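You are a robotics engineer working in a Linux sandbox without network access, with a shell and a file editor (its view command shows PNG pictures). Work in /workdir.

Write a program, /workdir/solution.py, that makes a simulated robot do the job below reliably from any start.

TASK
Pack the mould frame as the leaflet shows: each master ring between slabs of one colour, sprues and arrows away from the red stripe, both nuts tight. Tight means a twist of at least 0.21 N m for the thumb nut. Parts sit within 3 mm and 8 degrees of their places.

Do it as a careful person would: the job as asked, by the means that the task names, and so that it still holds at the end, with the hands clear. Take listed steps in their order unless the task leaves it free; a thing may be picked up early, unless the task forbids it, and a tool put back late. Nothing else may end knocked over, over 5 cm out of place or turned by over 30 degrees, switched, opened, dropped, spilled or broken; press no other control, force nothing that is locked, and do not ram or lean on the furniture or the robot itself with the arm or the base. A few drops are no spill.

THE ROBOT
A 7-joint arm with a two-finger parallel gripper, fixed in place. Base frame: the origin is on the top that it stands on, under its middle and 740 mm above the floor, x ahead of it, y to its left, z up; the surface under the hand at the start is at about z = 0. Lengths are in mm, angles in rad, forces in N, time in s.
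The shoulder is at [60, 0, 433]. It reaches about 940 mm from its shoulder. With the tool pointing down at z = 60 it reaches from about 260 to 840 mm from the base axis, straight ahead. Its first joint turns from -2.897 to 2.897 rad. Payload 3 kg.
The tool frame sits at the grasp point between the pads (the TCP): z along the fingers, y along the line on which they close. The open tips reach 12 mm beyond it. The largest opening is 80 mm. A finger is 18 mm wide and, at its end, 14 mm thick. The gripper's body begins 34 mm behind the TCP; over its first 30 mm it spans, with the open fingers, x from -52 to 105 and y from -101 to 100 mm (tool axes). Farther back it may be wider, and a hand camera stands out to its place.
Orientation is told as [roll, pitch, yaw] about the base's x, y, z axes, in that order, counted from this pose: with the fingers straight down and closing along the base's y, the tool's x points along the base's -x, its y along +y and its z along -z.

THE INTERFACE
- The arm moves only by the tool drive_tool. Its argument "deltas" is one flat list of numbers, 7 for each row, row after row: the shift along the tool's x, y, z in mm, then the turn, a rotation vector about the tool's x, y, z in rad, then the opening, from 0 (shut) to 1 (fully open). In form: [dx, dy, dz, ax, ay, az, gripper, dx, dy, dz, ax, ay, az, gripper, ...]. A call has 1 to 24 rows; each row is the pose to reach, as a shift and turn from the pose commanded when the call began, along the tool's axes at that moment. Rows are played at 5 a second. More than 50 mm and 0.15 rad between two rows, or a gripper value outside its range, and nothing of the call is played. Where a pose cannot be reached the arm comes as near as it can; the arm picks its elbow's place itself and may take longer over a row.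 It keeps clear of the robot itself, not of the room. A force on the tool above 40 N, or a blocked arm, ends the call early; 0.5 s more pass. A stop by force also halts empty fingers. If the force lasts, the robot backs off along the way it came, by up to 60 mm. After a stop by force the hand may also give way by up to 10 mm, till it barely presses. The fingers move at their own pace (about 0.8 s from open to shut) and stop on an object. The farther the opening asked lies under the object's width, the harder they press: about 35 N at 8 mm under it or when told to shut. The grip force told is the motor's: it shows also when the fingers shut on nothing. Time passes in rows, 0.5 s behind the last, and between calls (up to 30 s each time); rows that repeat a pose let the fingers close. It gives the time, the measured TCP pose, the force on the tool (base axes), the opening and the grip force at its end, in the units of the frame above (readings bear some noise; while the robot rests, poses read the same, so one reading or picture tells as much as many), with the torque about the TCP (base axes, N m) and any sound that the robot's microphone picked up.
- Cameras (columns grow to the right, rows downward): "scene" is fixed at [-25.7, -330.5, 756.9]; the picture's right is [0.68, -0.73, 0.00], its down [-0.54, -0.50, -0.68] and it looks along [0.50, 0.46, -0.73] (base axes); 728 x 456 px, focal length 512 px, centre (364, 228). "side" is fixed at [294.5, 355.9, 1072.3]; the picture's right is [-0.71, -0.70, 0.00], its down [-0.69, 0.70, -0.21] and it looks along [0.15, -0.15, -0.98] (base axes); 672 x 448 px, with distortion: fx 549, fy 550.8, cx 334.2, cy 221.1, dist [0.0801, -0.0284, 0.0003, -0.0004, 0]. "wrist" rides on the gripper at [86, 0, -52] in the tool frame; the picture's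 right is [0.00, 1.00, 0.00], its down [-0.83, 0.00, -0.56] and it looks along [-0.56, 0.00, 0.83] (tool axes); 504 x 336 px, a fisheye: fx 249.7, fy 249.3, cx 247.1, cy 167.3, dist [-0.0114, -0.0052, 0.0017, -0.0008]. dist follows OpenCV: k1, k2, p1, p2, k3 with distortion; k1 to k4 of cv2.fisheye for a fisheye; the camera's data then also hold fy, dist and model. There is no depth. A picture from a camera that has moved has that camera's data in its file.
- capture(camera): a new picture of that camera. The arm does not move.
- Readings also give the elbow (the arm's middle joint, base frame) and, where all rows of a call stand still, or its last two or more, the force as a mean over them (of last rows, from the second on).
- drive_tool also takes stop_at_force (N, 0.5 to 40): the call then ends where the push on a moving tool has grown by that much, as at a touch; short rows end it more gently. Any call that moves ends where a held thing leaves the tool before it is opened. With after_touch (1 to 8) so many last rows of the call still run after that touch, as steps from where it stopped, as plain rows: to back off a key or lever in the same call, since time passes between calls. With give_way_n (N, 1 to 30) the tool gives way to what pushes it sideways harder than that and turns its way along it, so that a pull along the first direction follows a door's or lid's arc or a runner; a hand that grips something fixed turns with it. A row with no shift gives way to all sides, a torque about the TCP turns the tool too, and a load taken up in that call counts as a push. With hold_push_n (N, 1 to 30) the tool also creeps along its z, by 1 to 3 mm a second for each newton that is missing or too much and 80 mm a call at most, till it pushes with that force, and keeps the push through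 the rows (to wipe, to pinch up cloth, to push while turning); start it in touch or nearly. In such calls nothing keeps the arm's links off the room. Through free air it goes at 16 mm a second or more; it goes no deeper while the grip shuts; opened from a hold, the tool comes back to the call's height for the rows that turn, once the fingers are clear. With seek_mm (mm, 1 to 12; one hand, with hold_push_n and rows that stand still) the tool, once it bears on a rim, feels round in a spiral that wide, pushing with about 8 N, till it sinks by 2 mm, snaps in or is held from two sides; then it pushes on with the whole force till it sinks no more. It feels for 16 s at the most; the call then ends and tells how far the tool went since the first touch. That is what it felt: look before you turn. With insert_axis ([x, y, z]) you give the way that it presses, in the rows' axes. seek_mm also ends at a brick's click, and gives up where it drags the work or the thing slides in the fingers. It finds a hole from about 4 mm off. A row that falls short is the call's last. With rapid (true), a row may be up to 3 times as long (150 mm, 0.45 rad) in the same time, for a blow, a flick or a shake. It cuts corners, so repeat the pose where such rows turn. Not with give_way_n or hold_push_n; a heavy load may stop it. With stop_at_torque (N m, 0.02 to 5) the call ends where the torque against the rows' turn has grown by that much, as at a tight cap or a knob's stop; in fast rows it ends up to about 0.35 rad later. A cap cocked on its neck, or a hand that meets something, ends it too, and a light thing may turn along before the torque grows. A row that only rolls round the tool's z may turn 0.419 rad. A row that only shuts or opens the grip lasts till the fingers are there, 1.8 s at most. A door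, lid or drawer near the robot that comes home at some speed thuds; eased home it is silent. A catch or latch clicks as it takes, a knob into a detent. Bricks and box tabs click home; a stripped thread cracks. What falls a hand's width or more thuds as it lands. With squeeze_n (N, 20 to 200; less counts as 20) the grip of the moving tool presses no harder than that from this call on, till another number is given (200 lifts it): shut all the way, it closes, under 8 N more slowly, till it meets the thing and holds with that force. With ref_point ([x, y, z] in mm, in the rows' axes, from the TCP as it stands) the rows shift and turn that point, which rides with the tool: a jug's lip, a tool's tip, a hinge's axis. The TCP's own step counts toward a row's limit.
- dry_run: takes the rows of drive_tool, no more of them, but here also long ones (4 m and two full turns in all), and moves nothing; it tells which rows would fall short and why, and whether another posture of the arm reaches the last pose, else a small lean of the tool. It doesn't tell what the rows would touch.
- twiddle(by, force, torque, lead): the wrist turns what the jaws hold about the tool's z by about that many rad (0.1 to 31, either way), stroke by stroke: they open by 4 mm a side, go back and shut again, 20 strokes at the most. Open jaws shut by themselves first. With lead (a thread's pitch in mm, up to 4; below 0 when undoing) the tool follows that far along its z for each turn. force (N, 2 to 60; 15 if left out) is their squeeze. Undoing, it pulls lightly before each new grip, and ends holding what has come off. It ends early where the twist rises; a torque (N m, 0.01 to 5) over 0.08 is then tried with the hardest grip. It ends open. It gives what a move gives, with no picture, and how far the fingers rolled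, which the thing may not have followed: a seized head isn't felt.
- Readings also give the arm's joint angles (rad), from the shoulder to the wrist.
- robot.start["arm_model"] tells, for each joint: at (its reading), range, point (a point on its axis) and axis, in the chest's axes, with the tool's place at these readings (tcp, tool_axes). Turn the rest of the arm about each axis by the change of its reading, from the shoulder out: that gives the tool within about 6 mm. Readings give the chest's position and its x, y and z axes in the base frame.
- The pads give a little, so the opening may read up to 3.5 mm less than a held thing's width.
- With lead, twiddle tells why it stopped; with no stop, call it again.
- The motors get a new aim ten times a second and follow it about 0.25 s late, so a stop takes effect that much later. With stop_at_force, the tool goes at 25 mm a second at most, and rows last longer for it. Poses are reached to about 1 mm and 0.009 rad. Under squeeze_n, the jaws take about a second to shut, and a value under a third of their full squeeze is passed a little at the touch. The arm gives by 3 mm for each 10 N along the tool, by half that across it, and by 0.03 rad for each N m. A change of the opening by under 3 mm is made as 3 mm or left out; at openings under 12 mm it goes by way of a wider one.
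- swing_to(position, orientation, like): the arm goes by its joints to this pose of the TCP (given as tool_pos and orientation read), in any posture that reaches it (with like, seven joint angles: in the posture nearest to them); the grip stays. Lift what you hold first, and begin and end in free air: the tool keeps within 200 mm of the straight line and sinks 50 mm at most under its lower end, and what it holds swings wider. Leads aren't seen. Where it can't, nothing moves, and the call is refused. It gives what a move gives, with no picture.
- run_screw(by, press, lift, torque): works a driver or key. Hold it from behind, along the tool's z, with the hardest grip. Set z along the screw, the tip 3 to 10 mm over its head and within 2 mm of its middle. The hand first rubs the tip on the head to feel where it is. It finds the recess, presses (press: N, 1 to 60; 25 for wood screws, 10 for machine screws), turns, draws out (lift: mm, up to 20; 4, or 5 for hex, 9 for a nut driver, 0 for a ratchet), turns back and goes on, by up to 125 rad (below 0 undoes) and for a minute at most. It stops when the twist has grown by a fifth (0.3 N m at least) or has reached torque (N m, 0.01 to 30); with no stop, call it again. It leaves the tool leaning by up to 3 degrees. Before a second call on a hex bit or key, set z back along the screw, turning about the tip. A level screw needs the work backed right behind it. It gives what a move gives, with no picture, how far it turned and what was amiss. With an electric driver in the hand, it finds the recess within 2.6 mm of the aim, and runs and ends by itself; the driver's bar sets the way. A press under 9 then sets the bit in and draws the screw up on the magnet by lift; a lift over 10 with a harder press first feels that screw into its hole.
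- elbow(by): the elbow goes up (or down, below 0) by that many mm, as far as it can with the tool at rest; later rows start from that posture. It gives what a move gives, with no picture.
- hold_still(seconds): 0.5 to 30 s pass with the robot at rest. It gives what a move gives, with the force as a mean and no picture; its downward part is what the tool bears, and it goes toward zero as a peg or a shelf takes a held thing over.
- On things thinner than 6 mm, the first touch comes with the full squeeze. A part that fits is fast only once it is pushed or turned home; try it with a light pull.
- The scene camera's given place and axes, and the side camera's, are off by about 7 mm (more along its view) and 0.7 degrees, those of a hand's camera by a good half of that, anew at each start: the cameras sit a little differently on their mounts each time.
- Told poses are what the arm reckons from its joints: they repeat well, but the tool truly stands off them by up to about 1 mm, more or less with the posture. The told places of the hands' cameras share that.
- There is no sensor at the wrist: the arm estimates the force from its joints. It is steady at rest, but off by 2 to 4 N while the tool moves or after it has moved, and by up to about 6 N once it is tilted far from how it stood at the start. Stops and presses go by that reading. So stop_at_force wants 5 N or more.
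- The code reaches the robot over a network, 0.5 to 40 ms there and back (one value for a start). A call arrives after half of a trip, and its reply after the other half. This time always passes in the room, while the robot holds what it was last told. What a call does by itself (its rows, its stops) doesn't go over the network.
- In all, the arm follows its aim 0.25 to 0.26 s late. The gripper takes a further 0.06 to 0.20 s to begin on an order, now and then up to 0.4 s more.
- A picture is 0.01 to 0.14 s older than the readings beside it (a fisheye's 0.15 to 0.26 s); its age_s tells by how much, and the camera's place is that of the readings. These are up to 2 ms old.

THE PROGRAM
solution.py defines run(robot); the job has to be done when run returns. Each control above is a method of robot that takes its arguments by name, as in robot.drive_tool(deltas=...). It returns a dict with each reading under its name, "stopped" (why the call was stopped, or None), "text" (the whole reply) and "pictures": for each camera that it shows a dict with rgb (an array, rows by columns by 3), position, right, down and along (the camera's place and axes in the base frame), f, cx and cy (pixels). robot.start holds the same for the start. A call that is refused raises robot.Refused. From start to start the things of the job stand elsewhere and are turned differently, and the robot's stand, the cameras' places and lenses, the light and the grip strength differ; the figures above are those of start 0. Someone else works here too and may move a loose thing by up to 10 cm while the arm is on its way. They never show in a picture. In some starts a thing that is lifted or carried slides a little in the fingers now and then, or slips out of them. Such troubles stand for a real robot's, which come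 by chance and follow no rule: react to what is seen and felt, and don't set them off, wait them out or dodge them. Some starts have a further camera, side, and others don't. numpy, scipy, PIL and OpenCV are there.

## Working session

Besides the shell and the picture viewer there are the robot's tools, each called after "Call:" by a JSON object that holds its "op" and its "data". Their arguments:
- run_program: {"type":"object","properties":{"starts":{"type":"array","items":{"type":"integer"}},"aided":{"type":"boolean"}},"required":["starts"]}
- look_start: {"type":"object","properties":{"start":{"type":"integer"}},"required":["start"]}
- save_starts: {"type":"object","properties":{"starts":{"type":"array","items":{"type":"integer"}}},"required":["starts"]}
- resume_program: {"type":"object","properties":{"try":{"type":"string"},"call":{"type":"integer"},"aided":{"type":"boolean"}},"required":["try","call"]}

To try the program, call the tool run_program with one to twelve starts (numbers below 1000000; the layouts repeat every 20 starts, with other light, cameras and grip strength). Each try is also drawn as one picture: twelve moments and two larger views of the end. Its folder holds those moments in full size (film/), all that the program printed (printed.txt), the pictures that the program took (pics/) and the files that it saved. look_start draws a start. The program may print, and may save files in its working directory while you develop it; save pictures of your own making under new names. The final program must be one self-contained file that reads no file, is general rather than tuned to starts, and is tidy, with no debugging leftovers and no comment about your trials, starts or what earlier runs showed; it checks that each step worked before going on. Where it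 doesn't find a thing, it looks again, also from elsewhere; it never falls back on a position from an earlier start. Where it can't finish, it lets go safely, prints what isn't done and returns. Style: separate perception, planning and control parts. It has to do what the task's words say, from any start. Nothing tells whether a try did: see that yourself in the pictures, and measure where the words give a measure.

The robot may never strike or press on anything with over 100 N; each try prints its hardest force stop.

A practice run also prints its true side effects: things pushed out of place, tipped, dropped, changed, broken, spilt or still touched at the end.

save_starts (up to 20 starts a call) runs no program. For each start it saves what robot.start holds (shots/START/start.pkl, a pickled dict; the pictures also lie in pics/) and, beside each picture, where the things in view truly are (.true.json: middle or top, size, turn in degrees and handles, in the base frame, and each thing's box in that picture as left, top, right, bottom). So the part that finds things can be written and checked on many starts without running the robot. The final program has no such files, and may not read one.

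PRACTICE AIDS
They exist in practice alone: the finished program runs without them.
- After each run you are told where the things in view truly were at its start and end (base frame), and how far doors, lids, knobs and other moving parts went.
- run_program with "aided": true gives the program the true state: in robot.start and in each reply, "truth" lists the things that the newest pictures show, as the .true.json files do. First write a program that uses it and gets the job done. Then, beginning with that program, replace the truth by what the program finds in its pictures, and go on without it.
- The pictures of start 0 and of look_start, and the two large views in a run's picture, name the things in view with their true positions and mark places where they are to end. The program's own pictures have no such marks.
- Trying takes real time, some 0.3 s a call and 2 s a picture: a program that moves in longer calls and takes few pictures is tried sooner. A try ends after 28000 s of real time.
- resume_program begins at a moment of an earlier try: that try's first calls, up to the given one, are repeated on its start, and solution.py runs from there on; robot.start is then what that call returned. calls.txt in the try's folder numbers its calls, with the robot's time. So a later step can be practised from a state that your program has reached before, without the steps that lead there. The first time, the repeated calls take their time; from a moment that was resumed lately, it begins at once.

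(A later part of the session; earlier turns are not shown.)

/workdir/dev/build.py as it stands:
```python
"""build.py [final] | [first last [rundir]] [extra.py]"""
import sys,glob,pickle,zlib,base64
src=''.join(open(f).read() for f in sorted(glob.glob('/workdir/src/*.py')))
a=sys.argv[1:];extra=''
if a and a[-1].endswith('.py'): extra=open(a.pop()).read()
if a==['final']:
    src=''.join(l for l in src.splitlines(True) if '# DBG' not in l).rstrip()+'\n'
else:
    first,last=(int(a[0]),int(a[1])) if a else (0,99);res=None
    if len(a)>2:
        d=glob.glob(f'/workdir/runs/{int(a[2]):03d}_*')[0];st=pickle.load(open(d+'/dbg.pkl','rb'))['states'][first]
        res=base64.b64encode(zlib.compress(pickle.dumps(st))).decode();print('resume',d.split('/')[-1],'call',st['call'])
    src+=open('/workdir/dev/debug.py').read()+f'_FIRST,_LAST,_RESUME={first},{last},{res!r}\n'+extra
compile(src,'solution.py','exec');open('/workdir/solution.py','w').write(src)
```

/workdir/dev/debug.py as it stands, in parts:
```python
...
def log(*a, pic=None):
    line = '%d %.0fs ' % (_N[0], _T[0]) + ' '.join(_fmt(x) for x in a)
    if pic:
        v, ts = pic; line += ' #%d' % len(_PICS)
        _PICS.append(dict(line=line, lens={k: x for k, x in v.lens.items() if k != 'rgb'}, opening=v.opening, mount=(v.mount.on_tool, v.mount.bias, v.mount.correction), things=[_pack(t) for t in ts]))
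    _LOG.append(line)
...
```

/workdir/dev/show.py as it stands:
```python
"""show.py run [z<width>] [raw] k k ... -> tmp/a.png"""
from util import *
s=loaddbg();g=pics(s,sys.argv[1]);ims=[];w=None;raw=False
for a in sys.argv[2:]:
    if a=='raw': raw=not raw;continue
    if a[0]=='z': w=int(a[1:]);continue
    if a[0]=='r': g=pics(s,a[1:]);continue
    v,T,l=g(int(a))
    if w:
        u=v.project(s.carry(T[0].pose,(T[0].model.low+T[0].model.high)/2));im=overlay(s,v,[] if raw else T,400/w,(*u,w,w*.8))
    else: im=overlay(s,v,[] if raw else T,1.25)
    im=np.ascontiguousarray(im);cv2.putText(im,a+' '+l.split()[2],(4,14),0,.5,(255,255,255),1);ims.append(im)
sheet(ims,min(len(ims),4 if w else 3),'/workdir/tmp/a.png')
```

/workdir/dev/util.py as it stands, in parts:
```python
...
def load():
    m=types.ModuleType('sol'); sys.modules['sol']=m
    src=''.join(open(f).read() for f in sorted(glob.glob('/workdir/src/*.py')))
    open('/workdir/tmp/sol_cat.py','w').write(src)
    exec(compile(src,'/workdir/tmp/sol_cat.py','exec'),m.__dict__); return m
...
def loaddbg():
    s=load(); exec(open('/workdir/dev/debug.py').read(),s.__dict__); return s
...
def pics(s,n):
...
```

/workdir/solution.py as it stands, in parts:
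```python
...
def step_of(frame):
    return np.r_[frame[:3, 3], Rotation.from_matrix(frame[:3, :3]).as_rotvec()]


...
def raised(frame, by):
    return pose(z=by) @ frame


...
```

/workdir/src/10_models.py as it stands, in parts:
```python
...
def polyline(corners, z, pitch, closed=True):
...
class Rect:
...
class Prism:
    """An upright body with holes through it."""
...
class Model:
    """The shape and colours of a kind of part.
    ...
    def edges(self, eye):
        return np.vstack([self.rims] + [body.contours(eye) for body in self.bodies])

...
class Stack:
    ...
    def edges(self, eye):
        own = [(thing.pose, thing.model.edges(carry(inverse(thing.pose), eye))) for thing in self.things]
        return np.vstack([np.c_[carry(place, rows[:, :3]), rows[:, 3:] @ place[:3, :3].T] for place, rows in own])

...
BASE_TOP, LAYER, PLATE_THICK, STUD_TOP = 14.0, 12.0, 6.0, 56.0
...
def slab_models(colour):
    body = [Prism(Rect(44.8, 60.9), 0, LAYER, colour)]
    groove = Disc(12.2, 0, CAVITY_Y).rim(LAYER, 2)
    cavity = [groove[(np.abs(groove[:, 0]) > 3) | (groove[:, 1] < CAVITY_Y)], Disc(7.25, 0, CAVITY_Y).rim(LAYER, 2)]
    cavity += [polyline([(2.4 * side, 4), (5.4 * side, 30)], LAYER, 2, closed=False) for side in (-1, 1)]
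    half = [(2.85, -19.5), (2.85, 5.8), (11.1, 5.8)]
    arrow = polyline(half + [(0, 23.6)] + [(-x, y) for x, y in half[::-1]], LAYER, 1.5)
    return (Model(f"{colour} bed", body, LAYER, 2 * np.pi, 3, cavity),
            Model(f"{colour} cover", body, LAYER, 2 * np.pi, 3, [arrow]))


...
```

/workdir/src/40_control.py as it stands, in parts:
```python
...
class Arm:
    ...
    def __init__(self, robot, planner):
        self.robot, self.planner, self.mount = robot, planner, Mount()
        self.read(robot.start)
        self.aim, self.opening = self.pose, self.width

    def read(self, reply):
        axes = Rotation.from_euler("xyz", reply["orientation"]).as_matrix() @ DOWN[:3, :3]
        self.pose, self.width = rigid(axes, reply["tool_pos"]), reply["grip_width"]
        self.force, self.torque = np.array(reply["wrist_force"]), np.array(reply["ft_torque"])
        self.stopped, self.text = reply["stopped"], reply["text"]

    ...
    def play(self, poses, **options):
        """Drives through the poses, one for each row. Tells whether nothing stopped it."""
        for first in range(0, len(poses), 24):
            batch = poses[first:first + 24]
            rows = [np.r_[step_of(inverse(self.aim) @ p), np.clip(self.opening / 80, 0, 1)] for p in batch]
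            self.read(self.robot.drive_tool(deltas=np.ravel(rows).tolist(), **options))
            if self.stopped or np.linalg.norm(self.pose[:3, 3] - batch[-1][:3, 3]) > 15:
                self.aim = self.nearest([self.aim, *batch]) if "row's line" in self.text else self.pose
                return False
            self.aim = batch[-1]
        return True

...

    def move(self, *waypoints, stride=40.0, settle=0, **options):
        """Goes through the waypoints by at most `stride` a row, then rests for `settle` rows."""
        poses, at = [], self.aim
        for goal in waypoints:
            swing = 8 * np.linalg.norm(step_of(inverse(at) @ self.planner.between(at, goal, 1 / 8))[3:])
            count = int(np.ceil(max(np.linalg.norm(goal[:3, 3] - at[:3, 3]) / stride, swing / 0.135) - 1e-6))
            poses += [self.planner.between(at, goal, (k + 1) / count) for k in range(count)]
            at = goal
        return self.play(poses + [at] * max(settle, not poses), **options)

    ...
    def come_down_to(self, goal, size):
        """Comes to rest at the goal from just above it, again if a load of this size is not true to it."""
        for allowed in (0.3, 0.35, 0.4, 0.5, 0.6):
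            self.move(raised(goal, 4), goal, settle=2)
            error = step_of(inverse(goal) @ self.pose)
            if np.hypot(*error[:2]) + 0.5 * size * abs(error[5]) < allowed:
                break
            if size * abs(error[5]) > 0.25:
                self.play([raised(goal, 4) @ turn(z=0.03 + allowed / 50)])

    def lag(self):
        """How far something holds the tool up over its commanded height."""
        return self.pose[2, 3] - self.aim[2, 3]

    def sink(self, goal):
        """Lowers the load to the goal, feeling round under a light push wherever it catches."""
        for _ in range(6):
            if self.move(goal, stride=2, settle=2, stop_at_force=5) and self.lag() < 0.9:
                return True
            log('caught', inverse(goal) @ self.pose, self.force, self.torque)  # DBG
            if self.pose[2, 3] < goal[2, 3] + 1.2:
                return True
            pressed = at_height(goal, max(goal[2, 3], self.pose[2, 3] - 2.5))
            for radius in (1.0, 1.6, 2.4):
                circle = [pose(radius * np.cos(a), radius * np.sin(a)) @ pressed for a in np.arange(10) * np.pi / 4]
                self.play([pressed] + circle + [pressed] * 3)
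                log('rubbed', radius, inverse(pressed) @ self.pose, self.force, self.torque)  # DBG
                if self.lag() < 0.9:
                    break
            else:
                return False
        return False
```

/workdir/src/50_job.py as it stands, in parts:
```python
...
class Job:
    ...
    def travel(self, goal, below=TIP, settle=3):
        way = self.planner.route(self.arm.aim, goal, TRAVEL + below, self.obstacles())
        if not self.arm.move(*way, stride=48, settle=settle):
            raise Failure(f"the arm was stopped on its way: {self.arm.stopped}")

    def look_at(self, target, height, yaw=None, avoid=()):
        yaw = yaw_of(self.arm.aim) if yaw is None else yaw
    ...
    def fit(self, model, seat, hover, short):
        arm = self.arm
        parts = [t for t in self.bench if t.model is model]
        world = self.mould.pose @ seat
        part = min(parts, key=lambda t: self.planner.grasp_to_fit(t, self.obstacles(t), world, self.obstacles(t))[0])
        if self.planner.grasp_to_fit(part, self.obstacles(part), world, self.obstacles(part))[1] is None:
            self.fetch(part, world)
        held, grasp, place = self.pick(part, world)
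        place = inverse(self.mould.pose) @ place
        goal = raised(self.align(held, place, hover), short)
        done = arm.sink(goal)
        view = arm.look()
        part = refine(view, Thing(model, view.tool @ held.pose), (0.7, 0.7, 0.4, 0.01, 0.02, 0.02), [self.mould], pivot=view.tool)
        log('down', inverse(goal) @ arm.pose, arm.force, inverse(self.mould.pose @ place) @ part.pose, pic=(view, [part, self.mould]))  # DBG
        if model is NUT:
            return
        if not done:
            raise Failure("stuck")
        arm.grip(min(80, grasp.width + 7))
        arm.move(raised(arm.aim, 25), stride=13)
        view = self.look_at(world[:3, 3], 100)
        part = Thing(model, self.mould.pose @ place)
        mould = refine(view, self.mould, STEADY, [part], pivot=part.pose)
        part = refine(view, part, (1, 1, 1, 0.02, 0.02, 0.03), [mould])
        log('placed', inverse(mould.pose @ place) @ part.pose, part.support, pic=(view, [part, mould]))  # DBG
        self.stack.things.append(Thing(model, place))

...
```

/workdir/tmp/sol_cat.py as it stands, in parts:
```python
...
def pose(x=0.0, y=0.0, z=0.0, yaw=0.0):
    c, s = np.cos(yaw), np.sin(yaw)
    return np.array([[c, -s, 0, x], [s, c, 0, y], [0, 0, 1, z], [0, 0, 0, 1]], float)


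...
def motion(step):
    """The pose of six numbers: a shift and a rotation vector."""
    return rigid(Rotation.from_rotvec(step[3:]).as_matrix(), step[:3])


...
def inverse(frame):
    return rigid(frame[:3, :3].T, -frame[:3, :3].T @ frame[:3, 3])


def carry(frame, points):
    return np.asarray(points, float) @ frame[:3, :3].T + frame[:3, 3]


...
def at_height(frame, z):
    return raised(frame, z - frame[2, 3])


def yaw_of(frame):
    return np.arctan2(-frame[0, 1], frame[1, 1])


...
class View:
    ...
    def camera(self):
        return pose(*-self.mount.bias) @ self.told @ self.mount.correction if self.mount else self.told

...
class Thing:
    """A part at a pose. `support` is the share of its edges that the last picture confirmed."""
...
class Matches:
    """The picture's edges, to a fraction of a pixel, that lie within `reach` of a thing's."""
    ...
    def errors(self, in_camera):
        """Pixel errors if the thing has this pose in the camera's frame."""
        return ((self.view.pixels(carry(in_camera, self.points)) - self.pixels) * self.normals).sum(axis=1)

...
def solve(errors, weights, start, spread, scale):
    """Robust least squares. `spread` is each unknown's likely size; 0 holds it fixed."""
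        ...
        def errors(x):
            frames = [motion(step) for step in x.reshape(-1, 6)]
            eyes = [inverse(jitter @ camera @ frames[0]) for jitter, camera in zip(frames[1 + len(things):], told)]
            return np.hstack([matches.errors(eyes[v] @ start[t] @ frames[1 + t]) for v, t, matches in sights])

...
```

```bash
cd /workdir && grep -E '^(109|110|127|129|130|132|133|137|138) ' runs/011*/replies.txt; python3 dev/show.py 11 z230 4 5 10 11 13 14 15 16
```

```text
109 drive_tool {'stop_at_force': 10} rows 7 t 218.6 p [630.9, 390.7, 15.4] o [-0.005, 0.0, -0.838] F [0.5, 0.4, 2.5] M [0.04, 0.06, 0.03] g 57.1 0.1 q [-1.84, -1.51, 2.154, 1.332, 1.344, 1.028, 0.892] | mean force: [0.56, 0.41, 2.43]
110 drive_tool {} rows 3 t 220.4 p [630.9, 390.7, 15.3] o [-0.005, 0.0, -0.838] F [0.6, 0.5, 2.5] M [0.06, 0.06, 0.03] g 42.8 35.4 q [-1.84, -1.51, 2.154, 1.332, 1.344, 1.028, 0.892] | mean force: [0.57, 0.53, 2.47]
127 drive_tool {} rows 6 t 240.8 p [539.9, 505.1, 38.9] o [-0.002, 0.007, 0.208] F [0.0, 0.1, 0.7] M [-0.02, -0.04, 0.11] g 72.9 0.1 q [-1.66, -1.421, 2.208, 1.349, 1.236, 1.007, 0.073] | mean force: [0.11, 0.24, 0.46]
129 drive_tool {'stop_at_force': 10} rows 7 t 242.8 p [540.5, 504.9, 14.4] o [-0.002, 0.009, 0.208] F [-0.3, 1.0, 3.1] M [0.0, 0.03, 0.15] g 72.9 0.1 q [-1.684, -1.468, 2.229, 1.3, 1.25, 0.986, 0.082] | mean force: [-0.11, 0.89, 3.24]
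130 drive_tool {} rows 3 t 244.3 p [540.5, 505.0, 14.4] o [-0.002, 0.007, 0.208] F [-0.3, 1.1, 3.1] M [-0.02, 0.06, 0.11] g 58.3 35.3 q [-1.684, -1.468, 2.229, 1.3, 1.25, 0.986, 0.082] | mean force: [-0.33, 1.06, 3.13]
132 drive_tool {} rows 2 t 245.3 p [540.0, 504.8, 33.7] o [-0.002, 0.007, 0.208] F [-0.5, -0.3, -1.2] M [0.06, 0.08, 0.03] g 58.3 34.3 q [-1.663, -1.431, 2.211, 1.34, 1.241, 1.004, 0.075] | 
133 drive_tool {} rows 15 t 248.9 p [457.1, 113.4, 43.8] o [-0.005, 0.017, 0.772] F [-0.4, 0.5, 0.3] M [0.16, -0.17, 0.14] g 58.3 34.8 q [-1.655, -1.093, 2.246, 2.374, 1.662, 0.768, -1.518] | mean force: [-0.14, 0.59, 0.1]
137 drive_tool {} rows 4 t 253.0 p [458.5, 113.4, 43.8] o [-0.005, 0.017, 0.772] F [0.2, -0.9, 1.3] M [0.06, -0.01, 0.02] g 58.3 35.4 q [-1.655, -1.096, 2.246, 2.372, 1.662, 0.77, -1.517] | mean force: [0.25, -0.83, 1.22]
138 drive_tool {'stop_at_force': 5} rows 6 t 254.8 p [458.0, 114.0, 38.4] o [-0.002, 0.016, 0.771] F [-0.2, -1.6, 5.1] M [0.13, 0.09, 0.11] g 58.3 34.9 q [-1.663, -1.107, 2.257, 2.361, 1.674, 0.771, -1.524] | mean force: [-0.16, -1.51, 5.1]
```

View /workdir/tmp/a.png

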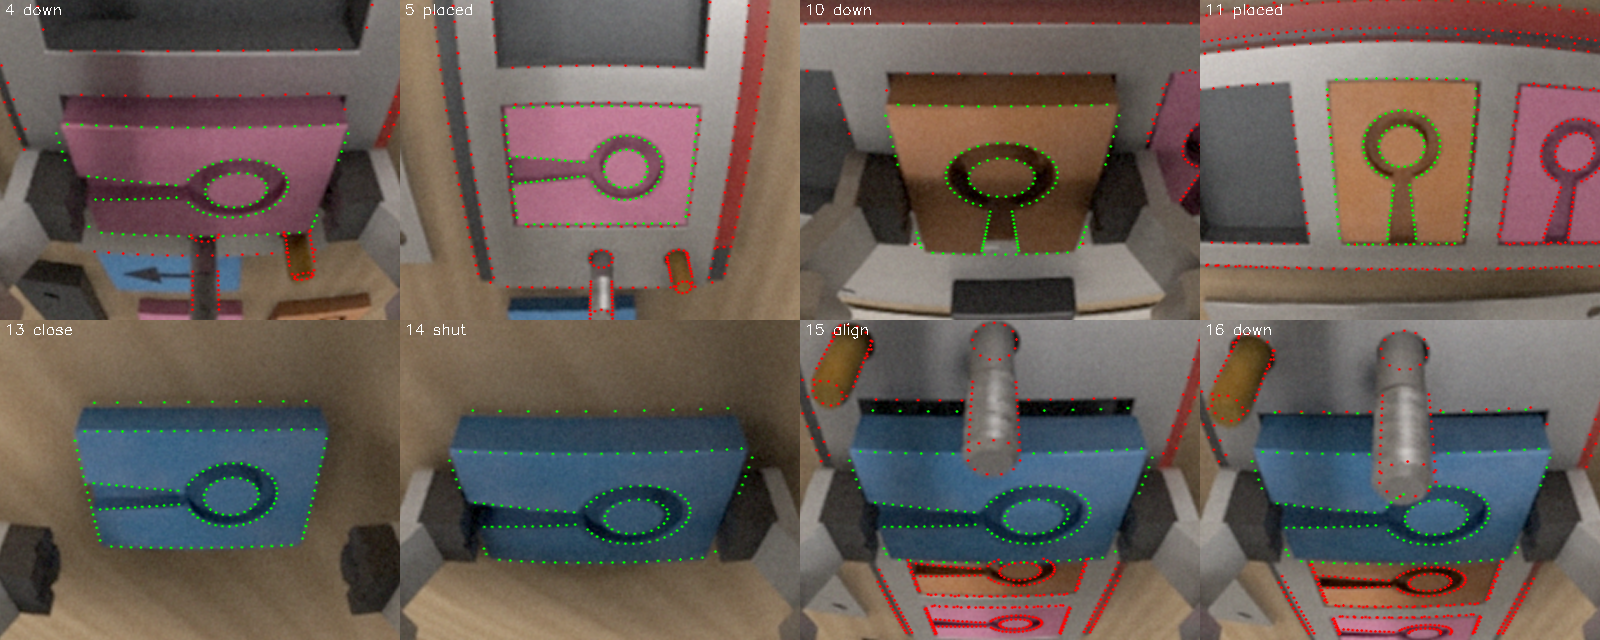

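```bash
cd /workdir && grep -E '^(92|94|95) ' runs/010*/replies.txt | cut -c 1-900; ls shots/0/pics; python3 - <<'EOF'
import json,glob
f=glob.glob('/workdir/shots/0/pics/*side*.true.json')[0]
j=json.load(open(f))
for t in (j if isinstance(j,list) else j.get('things',j)): print(t)
EOF
```

```text
92 drive_tool {} rows 24 t 201.3 p [639.7, 522.3, 34.2] o [-0.001, -0.002, 1.407] F [1.6, 0.6, 0.8] M [-0.12, 0.03, 0.09] g 58.3 34.9 q [-2.203, -1.677, 2.316, 0.449, 0.915, 1.171, -0.82] | out of reach, approached as far as the arm can: row 16 (row 16: the arm is stretched; short by 16.0 mm and 0.0 rad)
94 drive_tool {'stop_at_force': 12} rows 23 t 202.4 p [639.4, 522.6, 34.5] o [0.0, -0.002, 1.407] F [1.4, 0.2, 0.5] M [-0.03, 0.13, -0.09] g 58.3 34.3 q [-2.196, -1.656, 2.356, 0.483, 0.88, 1.154, -0.829] | out of reach, approached as far as the arm can: row 1 (row 1: the arm is stretched; short by 4.0 mm and 0.0 rad)
95 drive_tool {} rows 3 t 203.8 p [639.4, 523.1, 34.3] o [0.0, 0.0, 1.407] F [0.8, 0.8, 0.6] M [-0.01, 0.0, 0.08] g 73.3 0.0 q [-2.206, -1.669, 2.351, 0.454, 0.88, 1.164, -0.819] | mean force: [0.84, 0.8, 0.56]
000_scene.json
000_scene.png
000_scene.true.json
000_side.json
000_side.png
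000_side.true.json
000_wrist.json
000_wrist.png
000_wrist.true.json
{'name': 'guide pin', 'centre': [744.0, 278.0, 23.0], 'size': [8.0, 8.0, 38.0], 'yaw': 43.0, 'tilt': 0, 'foot_top_z': [4.0, 42.0], 'box': [200, 146, 208, 154]}
{'name': 'guide pin', 'centre': [700.0, 237.0, 23.0], 'size': [8.0, 8.0, 38.0], 'yaw': 43.0, 'tilt': 0, 'foot_top_z': [4.0, 42.0], 'box': [231, 147, 238, 155]}
{'name': 'window frame', 'centre': [235.0, 15.0, 6.0], 'size': [222.0, 86.0, 12.0], 'yaw': -135.0, 'tilt': 0, 'foot_top_z': [0.0, 12.0], 'box': [422, 212, 539, 257]}
{'name': 'window frame', 'centre': [333.0, -85.0, 6.0], 'size': [222.0, 86.0, 12.0], 'yaw': -129.0, 'tilt': 0, 'foot_top_z': [0.0, 12.0], 'box': [418, 138, 536, 194]}
{'name': 'pink rubber bed', 'centre': [508.0, 389.0, 6.0], 'size': [45.0, 61.0, 12.0], 'yaw': -99.0, 'tilt': 0, 'foot_top_z': [0.0, 12.0], 'box': [228, 253, 266, 293]}
{'name': 'pink rubber cover', 'centre': [682.0, 325.0, 6.0], 'size': [45.0, 61.0, 12.0], 'yaw': -137.0, 'tilt': 0, 'foot_top_z': [0.0, 12.0], 'box': [197, 174, 223, 205]}
{'name': 'master ring', 'centre': [441.0, 310.0, 5.0], 'size': [23.0, 48.0, 9.0], 'yaw': 104.0, 'tilt': 0, 'foot_top_z': [0.0, 9.0], 'box': [288, 259, 312, 276]}
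{'name': 'orange rubber bed', 'centre': [631.0, 390.0, 6.0], 'size': [45.0, 61.0, 12.0], 'yaw': -138.0, 'tilt': 0, 'foot_top_z': [0.0, 12.0], 'box': [190, 214, 217, 246]}
{'name': 'orange rubber cover', 'centre': [749.0, 405.0, 6.0], 'size': [45.0, 61.0, 12.0], 'yaw': -162.0, 'tilt': 0, 'foot_top_z': [0.0, 12.0], 'box': [139, 176, 176, 213]}
{'name': 'master ring', 'centre': [414.0, 234.0, 5.0], 'size': [23.0, 48.0, 9.0], 'yaw': 135.0, 'tilt': 0, 'foot_top_z': [0.0, 9.0], 'box': [325, 244, 349, 256]}
{'name': 'blue rubber bed', 'centre': [539.0, 505.0, 6.0], 'size': [45.0, 61.0, 12.0], 'yaw': -168.0, 'tilt': 0, 'foot_top_z': [0.0, 12.0], 'box': [172, 285, 211, 325]}
{'name': 'blue rubber cover', 'centre': [623.0, 258.0, 6.0], 'size': [45.0, 61.0, 12.0], 'yaw': -133.0, 'tilt': 0, 'foot_top_z': [0.0, 12.0], 'box': [243, 170, 267, 203]}
{'name': 'master ring', 'centre': [364.0, 172.0, 5.0], 'size': [23.0, 48.0, 9.0], 'yaw': 105.0, 'tilt': 0, 'foot_top_z': [0.0, 9.0], 'box': [365, 236, 389, 252]}
{'name': 'press plate', 'centre': [592.0, 69.0, 14.0], 'size': [222.0, 86.0, 28.0], 'yaw': -133.0, 'tilt': 0, 'foot_top_z': [0.0, 28.0], 'box': [277, 111, 386, 157]}
{'name': 'thumb nut', 'centre': [482.0, -88.0, 8.0], 'size': [30.0, 30.0, 16.0], 'yaw': 61.0, 'tilt': 0, 'foot_top_z': [0.0, 16.0], 'box': [415, 108, 430, 123]}
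{'name': 'thumb nut', 'centre': [409.0, -151.0, 8.0], 'size': [30.0, 30.0, 16.0], 'yaw': 82.0, 'tilt': 0, 'foot_top_z': [0.0, 16.0], 'box': [462, 111, 478, 126]}
```

```bash
cd /workdir && cat > dev/dims.py <<'EOF'
from util import *
s=loaddbg()
def fitdims(build,p0,names,sights,spread=(3,3,.15,.001,.001,.05),ps=1.0,verbose=True):
    """sights: (view, pose, others). Each has its own pose."""
    p=np.array(p0,float);n=len(p);poses=[x[1] for x in sights];x=np.zeros(n+6*len(sights))
    for reach in (4,2.5,1.5,1.5):
        M=[]
        for k,(v,P,oth) in enumerate(sights):
            pl=P@s.motion(x[n+6*k:n+6*k+6]);m=build(p+x[:n]);t=s.Thing(m,pl);ma=s.Matches(v,t,reach,oth)
            eye=s.carry(s.inverse(pl),v.camera[:3,3]);E=m.edges(eye)[:,:3]
            idx=[np.linalg.norm(E-q,axis=1).argmin() for q in ma.points]
            J=np.stack([(build(p+x[:n]+1e-6*np.eye(n)[i]).edges(eye)[idx,:3]-E[idx])*1e6 for i in range(n)],-1)
            M.append((ma,ma.points-J@x[:n],J))
        def err(y):
            o=[]
            for k,(ma,base,J) in enumerate(M):
                ma.points=base+J@y[:n];o.append(ma.errors(s.inverse(sights[k][0].camera)@sights[k][1]@s.motion(y[n+6*k:n+6*k+6])))
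            return np.hstack(o)
        x=s.solve(err,np.hstack([m[0].weights for m in M]),x,list(np.broadcast_to(ps,n))+list(spread)*len(sights),reach/3)
    if verbose: print(' '.join('%s=%.2f'%z for z in zip(names,p+x[:n])),'med %.2f'%np.median(np.abs(err(x))))
    return p+x[:n],[P@s.motion(x[n+6*k:n+6*k+6]) for k,(v,P,o) in enumerate(sights)]
EOF
cat > tmp/d1.py <<'EOF'
import sys;sys.path.insert(0,'/workdir/dev')
from dims import *
def build(p):
    w,d,h,f,cy,ro,ri,a,b,sx,sy=p
    body=[s.Prism(s.Rect(w*sx,d*sy),f,h,'pink')]
    def ring(r,n,cut):
        t=np.arange(n)*2*np.pi/n;t=t[np.abs(t-np.pi/2)>cut];return np.c_[r*np.cos(t),cy+r*np.sin(t),0*t+h,-np.sin(t),np.cos(t),0*t]
    marks=[ring(ro,38,.3),ring(ri,22,-1)]+[s.polyline([(a*k,4),(b*k,30)],h,2,closed=False) for k in(-1,1)]
    return s.Model('x',body,12,2*np.pi,3,[m*[sx,sy,1,1,1,1] for m in marks])
g=pics(s,11);g9=pics(s,9)
N='w d h f cy ro ri a b sx sy'.split();p0=[44.8,60.9,12,0,-8,12.2,7.25,2.4,5.4,1,1]
def S(g,ks): return [(g(k)[0],s.at_height(s.pose(*g(k)[1][0].pose[:2,3],0,s.yaw_of(g(k)[1][0].pose)),0),[]) for k in ks]
ps=[1,1,0,1,1,1,1,1,1,0,0]
for k in (0,6,12,1,7,13,2,8,14): print(k,end=' ');fitdims(build,p0,N,S(g,[k]),ps=ps)
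EOF
python3 tmp/d1.py
```

```text
0 w=44.87 d=60.56 h=12.00 f=1.14 cy=-7.89 ro=12.71 ri=7.21 a=2.92 b=5.38 sx=1.00 sy=1.00 med 0.18
6 w=44.81 d=60.81 h=12.00 f=1.77 cy=-8.20 ro=12.30 ri=7.21 a=3.01 b=5.31 sx=1.00 sy=1.00 med 0.23
12 w=45.04 d=60.77 h=12.00 f=2.14 cy=-7.94 ro=12.40 ri=7.19 a=3.09 b=5.34 sx=1.00 sy=1.00 med 0.21
1 w=45.06 d=60.70 h=12.00 f=-1.14 cy=-7.82 ro=12.40 ri=7.27 a=2.91 b=5.48 sx=1.00 sy=1.00 med 0.25
7 w=44.69 d=61.34 h=12.00 f=2.22 cy=-8.36 ro=12.00 ri=7.22 a=2.92 b=5.42 sx=1.00 sy=1.00 med 0.26
13 w=45.24 d=60.55 h=12.00 f=2.51 cy=-7.97 ro=11.78 ri=7.23 a=3.03 b=5.36 sx=1.00 sy=1.00 med 0.26
2 w=45.23 d=58.32 h=12.00 f=1.90 cy=-7.60 ro=12.17 ri=7.02 a=2.42 b=5.13 sx=1.00 sy=1.00 med 0.25
8 w=43.08 d=61.68 h=12.00 f=0.05 cy=-8.86 ro=11.61 ri=6.90 a=2.79 b=5.19 sx=1.00 sy=1.00 med 0.24
14 w=45.33 d=58.61 h=12.00 f=2.21 cy=-7.54 ro=11.90 ri=7.09 a=1.94 b=4.82 sx=1.00 sy=1.00 med 0.26
```

```bash
cd /workdir && python3 - <<'EOF'
p='src/40_control.py';s=open(p).read()
a=s.index('            if self.stopped or np.linalg');b=s.index('    def move(')
s=s[:a]+'''            if self.stopped or "out of reach" in self.text:
                self.aim, self.rests = self.pose, 0
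                return False
            self.aim = batch[-1]
        return True

    def rest_freely(self):
        """A stop leaves the commanded pose in doubt; the next few rests in free air tell it."""
        self.rests += 1
        if self.rests < 8:
            self.aim = self.aim @ motion(step_of(inverse(self.aim) @ self.pose) / self.rests)

'''+s[b:]
s=s.replace("self.aim, self.opening = self.pose, self.width","self.aim, self.opening, self.rests = self.pose, self.width, np.inf")
s=s.replace('''            self.move(raised(goal, 4), goal, settle=2)
''','''            self.move(raised(goal, 4), goal, settle=2)
            self.rest_freely()
''')
a=s.index('    def sink(')
s=s[:a]+'''    def sink(self, goal):
        """Lowers the load to the goal, feeling round under a light push wherever it catches.

        Gives the height that is left.
        """
        for height in np.arange(0, self.aim[2, 3] - goal[2, 3] - 0.5, 2.0)[::-1]:
            level = raised(goal, height)
            self.play([level] * 2)
            for radius in (1.0, 1.6, 2.4):
                if self.lag() > 0.9:
                    log('caught', height, self.lag(), inverse(level) @ self.pose, self.force, self.torque)  # DBG
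                    circle = [pose(radius * np.cos(a), radius * np.sin(a)) @ level for a in np.arange(10) * np.pi / 4]
                    self.play(circle + [level] * 3)
            if self.lag() > 2:
                break
        return self.pose[2, 3] - goal[2, 3]


'''
open(p,'w').write(s)
p='src/50_job.py';s=open(p).read()
s=s.replace("done = arm.sink(goal)","done = arm.sink(goal) < 2")
s=s.replace('''its way: {self.arm.stopped}")
''','''its way: {self.arm.stopped}")
        self.arm.rest_freely()
''')
open(p,'w').write(s)
p='src/10_models.py';s=open(p).read()
s=s.replace("Prism(Rect(44.8, 60.9), 0, LAYER, colour)","Prism(Rect(44.9, 60.8), 2, LAYER, colour)").replace("(2.4 * side, 4)","(3.0 * side, 4)")
open(p,'w').write(s)
EOF
python3 dev/build.py 3 15 9 && sed -i 's/job.arm.aim, job.arm.opening = s\[.aim.\], s\[.opening.\];/job.arm.aim, job.arm.opening = s["aim"], s["opening"]; job.arm.rests = 0;/' solution.py dev/debug.py
```

```text
resume 009_start0 call 83
```

Call:
{"op": "resume_program", "data": {"try": "009_start0", "call": 83, "aided": true}}

```text
start 0: the program ran to its end; ended at 303 s after 91 calls; force stops 0; side effects: none; picture: runs/012_start0/film.png
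truly, at the start (base frame, mm): guide pin middle [744.0, 278.0, 23.0], turned 43.0 degrees; guide pin middle [700.0, 237.0, 23.0], turned 43.0 degrees; window frame middle [235.0, 15.0, 6.0], turned -135.0 degrees; window frame middle [333.0, -85.0, 6.0], turned -129.0 degrees; pink rubber bed middle [508.0, 389.0, 6.0], turned -99.0 degrees; pink rubber cover middle [682.0, 325.0, 6.0], turned -137.0 degrees; master ring middle [441.0, 310.0, 5.0], turned 104.0 degrees; orange rubber bed middle [631.0, 390.0, 6.0], turned -138.0 degrees; orange rubber cover middle [749.0, 405.0, 6.0], turned -162.0 degrees; master ring middle [414.0, 234.0, 5.0], turned 135.0 degrees; blue rubber bed middle [539.0, 505.0, 6.0], turned -168.0 degrees; blue rubber cover middle [623.0, 258.0, 6.0], turned -133.0 degrees; master ring middle [364.0, 172.0, 5.0], turned 105.0 degrees; press plate middle [592.0, 69.0, 14.0], turned -133.0 degrees; thumb nut middle [482.0, -88.0, 8.0], turned 61.0 degrees; thumb nut middle [409.0, -151.0, 8.0], turned 82.0 degrees
truly, at the end (base frame, mm): guide pin middle [450.0, 65.0, 24.0], turned -120.0 degrees; window frame middle [235.0, 15.0, 6.0], turned -135.0 degrees; window frame middle [498.0, 153.0, 20.0], turned 45.0 degrees; pink rubber bed middle [539.0, 194.0, 20.0], turned -135.0 degrees; pink rubber cover middle [682.0, 325.0, 6.0], turned -137.0 degrees; master ring middle [542.0, 191.0, 26.0], turned -134.0 degrees; orange rubber bed middle [497.0, 153.0, 20.0], turned -135.0 degrees; orange rubber cover middle [749.0, 405.0, 6.0], turned -162.0 degrees; master ring middle [414.0, 234.0, 5.0], turned 135.0 degrees; blue rubber bed middle [457.0, 112.0, 20.0], turned -135.0 degrees; blue rubber cover middle [623.0, 258.0, 6.0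], turned -133.0 degrees; master ring middle [354.0, 231.0, 5.0], turned 91.0 degrees; press plate middle [592.0, 69.0, 14.0], turned -133.0 degrees; thumb nut middle [482.0, -88.0, 8.0], turned 61.0 degrees; thumb nut middle [409.0, -151.0, 8.0], turned 82.0 degrees; frame base plate middle [498.0, 153.0, 29.0], turned -135.0 degrees
```

```bash
cd /workdir && cat runs/012*/log.txt
```

```text
83 0s == step 3 pink bed
85 188s seen pink bed [507.9 388.6 0.0|yaw -98.8 tilt 0.0] 0.89 5.91 [0.0 0.0 16.5|yaw 180.0 tilt 180.0] #0
87 190s close [-0.14 -0.01 0.00|0 0 4] 0.79 #1
90 193s shut 58.30 [-0.12 -0.39 0.18|-1 3 4] 0.62 #2
93 197s slide [0.00 0.00 -0.00|0 0 0] mould [-0.24 -0.15 0.13|-3 1 -2]
93 197s align [0.37 0.40 0.63|-0 -2 -5] 0.59 0.83 #3
102 206s down [0.51 -0.33 0.11|0 -0 -5] (1.10 0.40 2.30) [-0.89 0.49 8.02|4 7 17] #4
106 210s placed [-0.55 -0.10 -1.53|17 -18 5] 0.86 #5
106 210s == step 4 orange bed
108 214s seen orange bed [630.3 390.6 0.0|yaw -138.0 tilt 0.0] 0.85 2.79 [0.0 0.0 16.5|yaw 90.0 tilt 180.0] #6
110 216s close [0.13 0.27 0.00|0 0 -5] 0.81 #7
113 219s shut 43.00 [0.10 -0.15 -0.26|-0 2 2] 0.54 #8
116 223s slide [-0.00 0.00 -0.00|0 -0 0] mould [0.00 -0.17 -0.25|-1 4 -1]
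116 223s align [-0.58 0.02 0.15|6 1 -7] 0.56 0.72 #9
122 229s down [0.42 0.23 -0.51|-1 1 -8] (-0.30 -0.30 3.10) [-0.27 1.16 7.49|11 10 3] #10
126 233s placed [0.96 -0.37 1.27|45 -14 -0] 0.90 #11
126 233s == step 5 blue bed
128 236s seen blue bed [538.9 504.7 0.0|yaw -168.0 tilt 0.0] 0.86 6.12 [0.0 0.0 16.5|yaw 180.0 tilt 180.0] #12
130 238s close [0.06 -0.11 0.00|0 0 1] 0.74 #13
133 241s shut 58.30 [-0.64 0.09 0.40|2 -0 -1] 0.56 #14
136 246s slide [-0.00 0.00 0.00|-0 0 -0] mould [-0.14 0.36 0.28|-2 -1 -1]
136 246s align [0.87 0.02 -0.04|1 1 -4] 0.52 0.72 #15
145 255s down [-0.04 -0.36 0.19|1 3 -4] (0.00 0.20 1.40) [-0.80 1.71 8.09|11 11 -12] #16
149 259s placed [0.36 -0.04 1.56|-24 11 33] 0.84 #17
149 259s == step 6 master ring
152 267s seen master ring [452.5 312.9 0.0|yaw 101.8 tilt 0.0] 0.81 4.23 [0.0 0.0 15.5|yaw 107.2 tilt 180.0] #18
154 269s close [-0.09 0.36 0.00|0 0 11] 0.86 #19
157 272s shut 21.20 [-0.39 -0.18 -0.01|1 -2 22] 0.62 #20
161 283s slide [0.07 0.01 -0.04|-3 0 -41] mould [0.08 -0.00 -0.04|3 9 3]
161 283s align [0.15 -0.18 -0.45|2 4 -45] 0.94 0.69 #21
166 288s down [-0.03 0.21 0.11|6 4 -5] (0.20 0.50 2.10) [0.01 -0.09 1.35|-0 5 20] #22
170 292s placed [0.13 -0.39 -0.61|3 -9 8] 0.88 #23
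170 292s == step 7 master ring
173 301s seen master ring [376.1 175.4 0.0|yaw 104.6 tilt 0.0] 0.85 3.37 [0.0 0.0 15.5|yaw 72.8 tilt 180.0] #24
174 303s Traceback (most recent call last):
  File "solution.py", line 1174, in run
    states[k] = _state(job); log('== step', k, step[0].name); job.fit(*step)
                                                              ~~~~~~~^^^^^^^
  File "solution.py", line 1058, in fit
    held, grasp, place = self.pick(part, world)
                         ~~~~~~~~~^^^^^^^^^^^^^
  File "solution.py", line 1018, in pick
    self.travel(raised(tool, 25), settle=3)
    ~~~~~~~~~~~^^^^^^^^^^^^^^^^^^^^^^^^^^^^
  File "solution.py", line 947, in travel
    raise Failure(f"the arm was stopped on its way: {self.arm.stopped}")
<run_path>.Failure: the arm was stopped on its way: None

174 303s real 116.64 cpu 3.54
```

```bash
cd /workdir && grep -E '^(150|151|153|171|172|174) ' runs/012*/replies.txt | cut -c 1-700; python3 dev/show.py 12 z200 18 19 20 21 22 23 17 11; python3 -c "
import pickle;d=pickle.load(open('shots/0/start.pkl','rb'));print(d['arm_model'])"
```

```text
150 drive_tool {} rows 24 t 265.0 p [440.2, 281.5, 88.3] o [0.002, -0.003, -2.854] F [0.1, -0.2, 0.7] M [0.0, -0.01, 0.0] g 79.9 0.1 q [-1.59, -0.799, 2.393, 2.297, 1.225, 0.546, -3.625] | 
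151 drive_tool {} rows 7 t 266.9 p [436.5, 300.8, 85.2] o [0.002, 0.002, -2.527] F [0.3, 0.7, 1.0] M [-0.11, -0.08, 0.05] g 79.9 0.0 q [-1.995, -0.632, 2.793, 2.327, 0.77, 0.293, -3.644] | mean force: [0.26, 0.61, 1.04]
153 drive_tool {} rows 6 t 268.8 p [452.0, 312.9, 40.5] o [0.002, 0.0, -2.635] F [-0.3, 0.7, 1.5] M [0.0, 0.01, 0.09] g 33.8 0.1 q [-2.044, -0.784, 2.843, 2.192, 0.841, 0.279, -3.585] | mean force: [-0.28, 0.95, 0.83]
171 drive_tool {} rows 24 t 297.2 p [422.6, 179.4, 91.1] o [0.0, 0.0, 1.866] F [1.0, 0.4, 0.3] M [0.1, 0.14, 0.08] g 79.9 0.0 q [-1.726, -0.681, 2.433, 2.491, 1.353, 0.433, -2.368] | 
172 drive_tool {} rows 16 t 300.9 p [357.5, 174.7, 85.7] o [0.002, 0.002, 3.047] F [1.4, 0.6, 3.0] M [-0.04, -0.01, 0.11] g 79.9 0.0 q [-1.716, -0.59, 2.562, 2.618, 1.529, 0.307, -3.646] | mean force: [1.46, 0.63, 2.97]
174 drive_tool {} rows 6 t 302.6 p [376.9, 175.5, 70.8] o [0.007, -0.003, 3.098] F [-0.5, 1.1, 2.2] M [-0.06, 0.01, 0.13] g 34.7 0.0 q [-2.086, -0.576, 2.859, 2.56, 1.367, 0.154, -3.646] | out of reach, approached as far as the arm can: row 3 (row 3: joint 3, 7 at its end (1 is at the shoulder); short by 30.0 mm and 0.0 rad)
{'at': [-0.48503, -0.1405, -0.00244, 2.7091, -0.00105, 0.57369, -0.4866], 'range': [[-2.86234, 2.86234], [-1.72788, 1.72788], [-2.86234, 2.86234], [0.10472, 3.03687], [-2.86234, 2.86234], [-0.57596, 3.12414], [-3.64774, 2.07694]], 'point': [[60.0, 0.0, 0.0], [60.0, 0.0, 0.0], [20.8, 20.6, 312.9], [93.0, -17.6, 324.5], [338.2, -147.5, 46.5], [338.2, -147.5, 46.5], [415.9, -188.7, -60.5]], 'axis': [[0.0, 0.0, 1.0], [0.4662, 0.8847, 0.0], [-0.1239, 0.0653, 0.9901], [0.4684, 0.8835, 0.0003], [0.4791, -0.2537, -0.8403], [0.4676, 0.8839, -0.0002], [-0.0008, 0.0002, -1.0]], 'slides': [False, False, False, False, False, False, False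], 'tcp': [415.9, -188.6, -160.5], 'tool_axes': [[-1.0, -0.0001, 0.0008], [0.0, 1.0, 0.0002], [-0.0008, 0.0002, -1.0]]}
```

View /workdir/tmp/a.png

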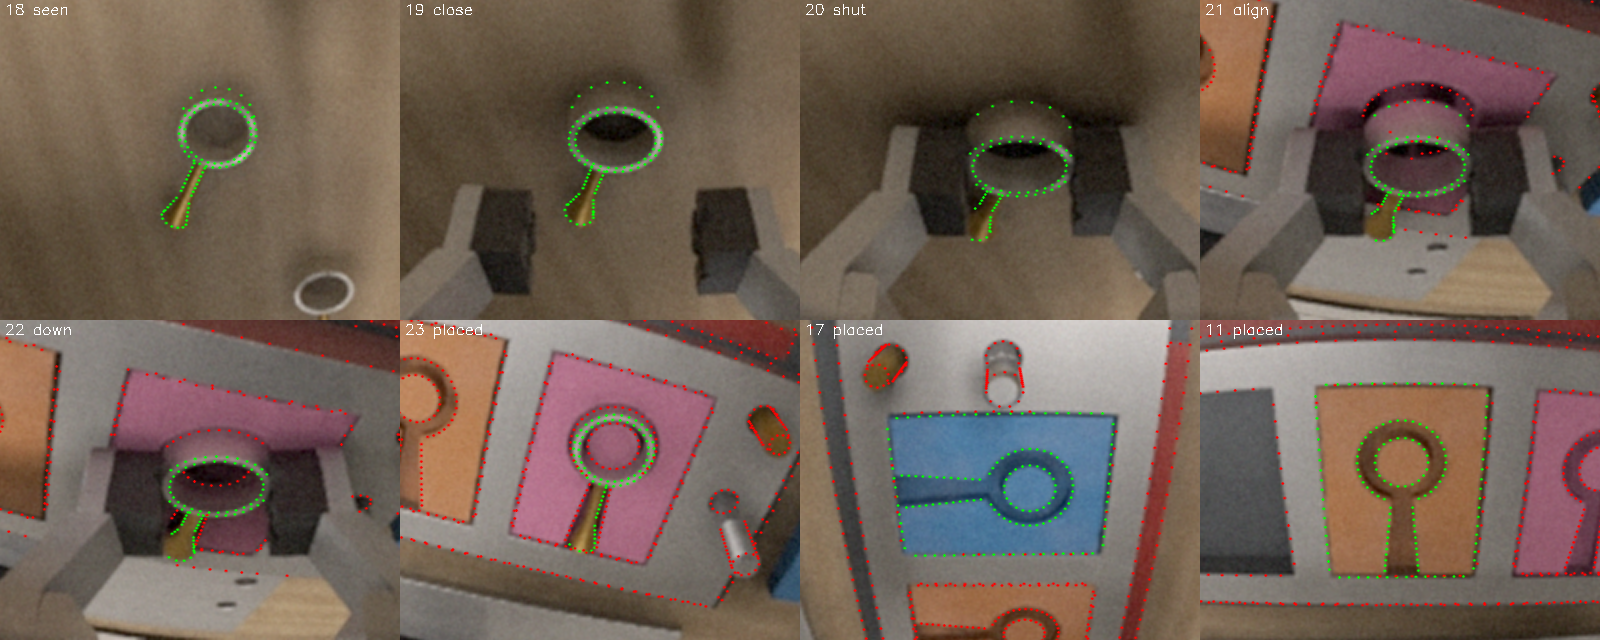

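```bash
cd /workdir && sed -E 's/drive_tool \{[^}]*\} //; s/F \[.*\] g [0-9. ]+q/q/; s/\|.*//' runs/006*/replies.txt | head -n 34
```

```text
1 rows 1 t 4.0 p [415.2, -188.6, 299.7] o [0.0, 0.0, 0.0] q [-0.483, -0.215, -0.005, 2.695, -0.002, 0.661, -0.485] 
2 rows 12 t 6.9 p [478.8, 173.2, 220.1] o [0.0, 0.005, -0.791] q [-0.124, 0.148, 0.492, 2.555, -0.147, 0.461, 1.286] 
4 rows 7 t 9.6 p [496.6, 154.5, 89.8] o [0.0, 0.003, -0.791] q [0.042, 0.557, 0.201, 2.419, -0.524, 0.204, 1.518] 
6 rows 16 t 13.4 p [496.8, 154.6, 110.1] o [0.0, 0.002, 0.41] q [-0.25, 0.553, 0.456, 2.407, -0.806, 0.326, 0.517] 
8 rows 13 t 16.6 p [489.6, 161.5, 99.7] o [0.002, 0.002, 1.312] q [-0.377, 0.634, 0.576, 2.381, -1.021, 0.387, -0.223] 
10 rows 12 t 19.6 p [479.0, 172.5, 90.2] o [0.002, 0.003, 2.356] q [-0.478, 0.723, 0.682, 2.365, -1.208, 0.466, -1.117] 
12 rows 9 t 31.0 p [728.2, 246.4, 179.9] o [0.002, 0.003, 2.356] q [-0.243, 1.033, 0.799, 1.456, -0.822, 1.005, -1.592] 
14 rows 8 t 42.0 p [602.1, 403.1, 179.8] o [0.0, -0.004, 2.355] q [-0.054, 0.962, 0.838, 1.641, -0.85, 0.942, -1.251] 
16 rows 9 t 52.9 p [417.2, 234.0, 179.5] o [0.0, -0.004, 2.355] q [-0.609, 0.461, 1.037, 2.564, -0.901, 0.506, -1.14] 
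18 rows 9 t 65.3 p [310.9, 15.1, 179.7] o [0.0, -0.004, 2.355] q [-1.014, -0.747, 1.602, 3.03, 1.482, 0.754, -3.204] 
20 rows 7 t 75.5 p [430.2, -105.9, 179.5] o [0.0, -0.004, 2.355] q [-1.855, -0.812, 1.813, 2.641, 1.323, 0.817, -3.513] 
22 rows 13 t 90.7 p [688.8, 257.9, 84.8] o [0.003, 0.002, 2.054] q [-1.997, -1.307, 2.169, 1.511, 1.215, 1.016, -2.236] 
24 rows 5 t 92.3 p [699.7, 237.3, 61.4] o [-0.002, 0.0, 2.048] q [-2.056, -1.351, 2.194, 1.47, 1.239, 0.993, -2.26] 
26 rows 7 t 94.4 p [699.4, 237.3, 36.4] o [-0.002, 0.0, 2.048] q [-2.077, -1.395, 2.22, 1.431, 1.257, 0.969, -2.257] 
27 rows 3 t 95.7 p [699.4, 237.3, 36.5] o [-0.002, 0.0, 2.048] q [-2.077, -1.395, 2.22, 1.431, 1.257, 0.969, -2.257] 
29 rows 2 t 96.7 p [699.6, 238.2, 56.5] o [-0.002, 0.0, 2.048] q [-2.059, -1.36, 2.199, 1.461, 1.243, 0.99, -2.258] 
30 rows 24 t 102.1 p [586.2, 240.3, 107.3] o [-0.004, -0.002, -0.026] q [-1.658, -1.23, 2.046, 1.951, 1.391, 1.018, -0.305] 
31 rows 10 t 104.6 p [545.1, 241.3, 51.2] o [-0.005, 0.002, -0.787] q [-1.599, -1.304, 2.122, 2.007, 1.534, 0.969, 0.414] 
32 rows 4 t 106.0 p [545.0, 241.3, 48.1] o [-0.005, 0.002, -0.796] q [-1.602, -1.309, 2.128, 2.002, 1.538, 0.967, 0.421] 
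34 rows 5 t 107.6 p [545.7, 240.8, 48.5] o [0.003, 0.002, -0.796] q [-1.602, -1.306, 2.128, 2.005, 1.546, 0.962, 0.412] 
36 rows 9 t 110.0 p [545.8, 240.8, 37.3] o [0.002, 0.002, -0.796] q [-1.614, -1.323, 2.147, 1.988, 1.562, 0.951, 0.41] 
38 rows 3 t 111.4 p [545.8, 241.0, 36.2] o [0.002, -0.007, -0.796] q [-1.611, -1.328, 2.147, 1.988, 1.564, 0.944, 0.414] 
39 rows 2 t 112.4 p [545.3, 240.7, 61.6] o [0.004, -0.005, -0.796] q [-1.583, -1.286, 2.107, 2.026, 1.527, 0.965, 0.419] 
40 rows 5 t 113.9 p [555.3, 230.3, 100.1] o [0.0, 0.002, -0.794] q [-1.58, -1.234, 2.037, 2.056, 1.459, 1.016, 0.414] 
42 rows 24 t 120.7 p [698.2, 284.5, 87.4] o [0.0, 0.003, 1.487] q [-1.995, -1.36, 2.133, 1.417, 1.232, 1.066, -1.607] 
43 rows 9 t 123.1 p [733.2, 298.4, 84.9] o [0.003, 0.0, 2.051] q [-2.129, -1.41, 2.168, 1.187, 1.159, 1.101, -2.077] 
45 rows 5 t 124.7 p [744.5, 278.5, 61.4] o [0.003, 0.002, 2.051] q [-2.189, -1.461, 2.183, 1.129, 1.169, 1.084, -2.091] 
47 rows 7 t 126.7 p [743.9, 278.1, 36.6] o [0.002, 0.002, 2.051] q [-2.211, -1.508, 2.199, 1.084, 1.18, 1.061, -2.08] 
48 rows 3 t 128.3 p [743.9, 278.1, 36.6] o [0.002, 0.002, 2.051] q [-2.211, -1.508, 2.199, 1.084, 1.18, 1.061, -2.08] 
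50 rows 2 t 129.2 p [743.8, 278.9, 56.6] o [0.003, 0.002, 2.051] q [-2.19, -1.47, 2.185, 1.122, 1.171, 1.079, -2.089] 
51 rows 24 t 134.6 p [504.1, 105.1, 107.7] o [-0.003, 0.003, -0.257] q [-1.604, -1.121, 2.026, 2.349, 1.525, 0.946, -0.433] 
52 rows 7 t 136.6 p [448.9, 64.8, 51.5] o [-0.002, -0.001, -0.786] q [-1.637, -1.171, 2.169, 2.445, 1.761, 0.885, -0.096] 
53 rows 4 t 137.9 p [449.6, 65.1, 48.9] o [-0.002, -0.001, -0.786] q [-1.641, -1.176, 2.176, 2.44, 1.766, 0.885, -0.098] 
55 rows 8 t 140.1 p [450.2, 65.0, 37.9] o [-0.001, -0.005, -0.785] q [-1.655, -1.197, 2.201, 2.419, 1.792, 0.876, -0.105] 
```

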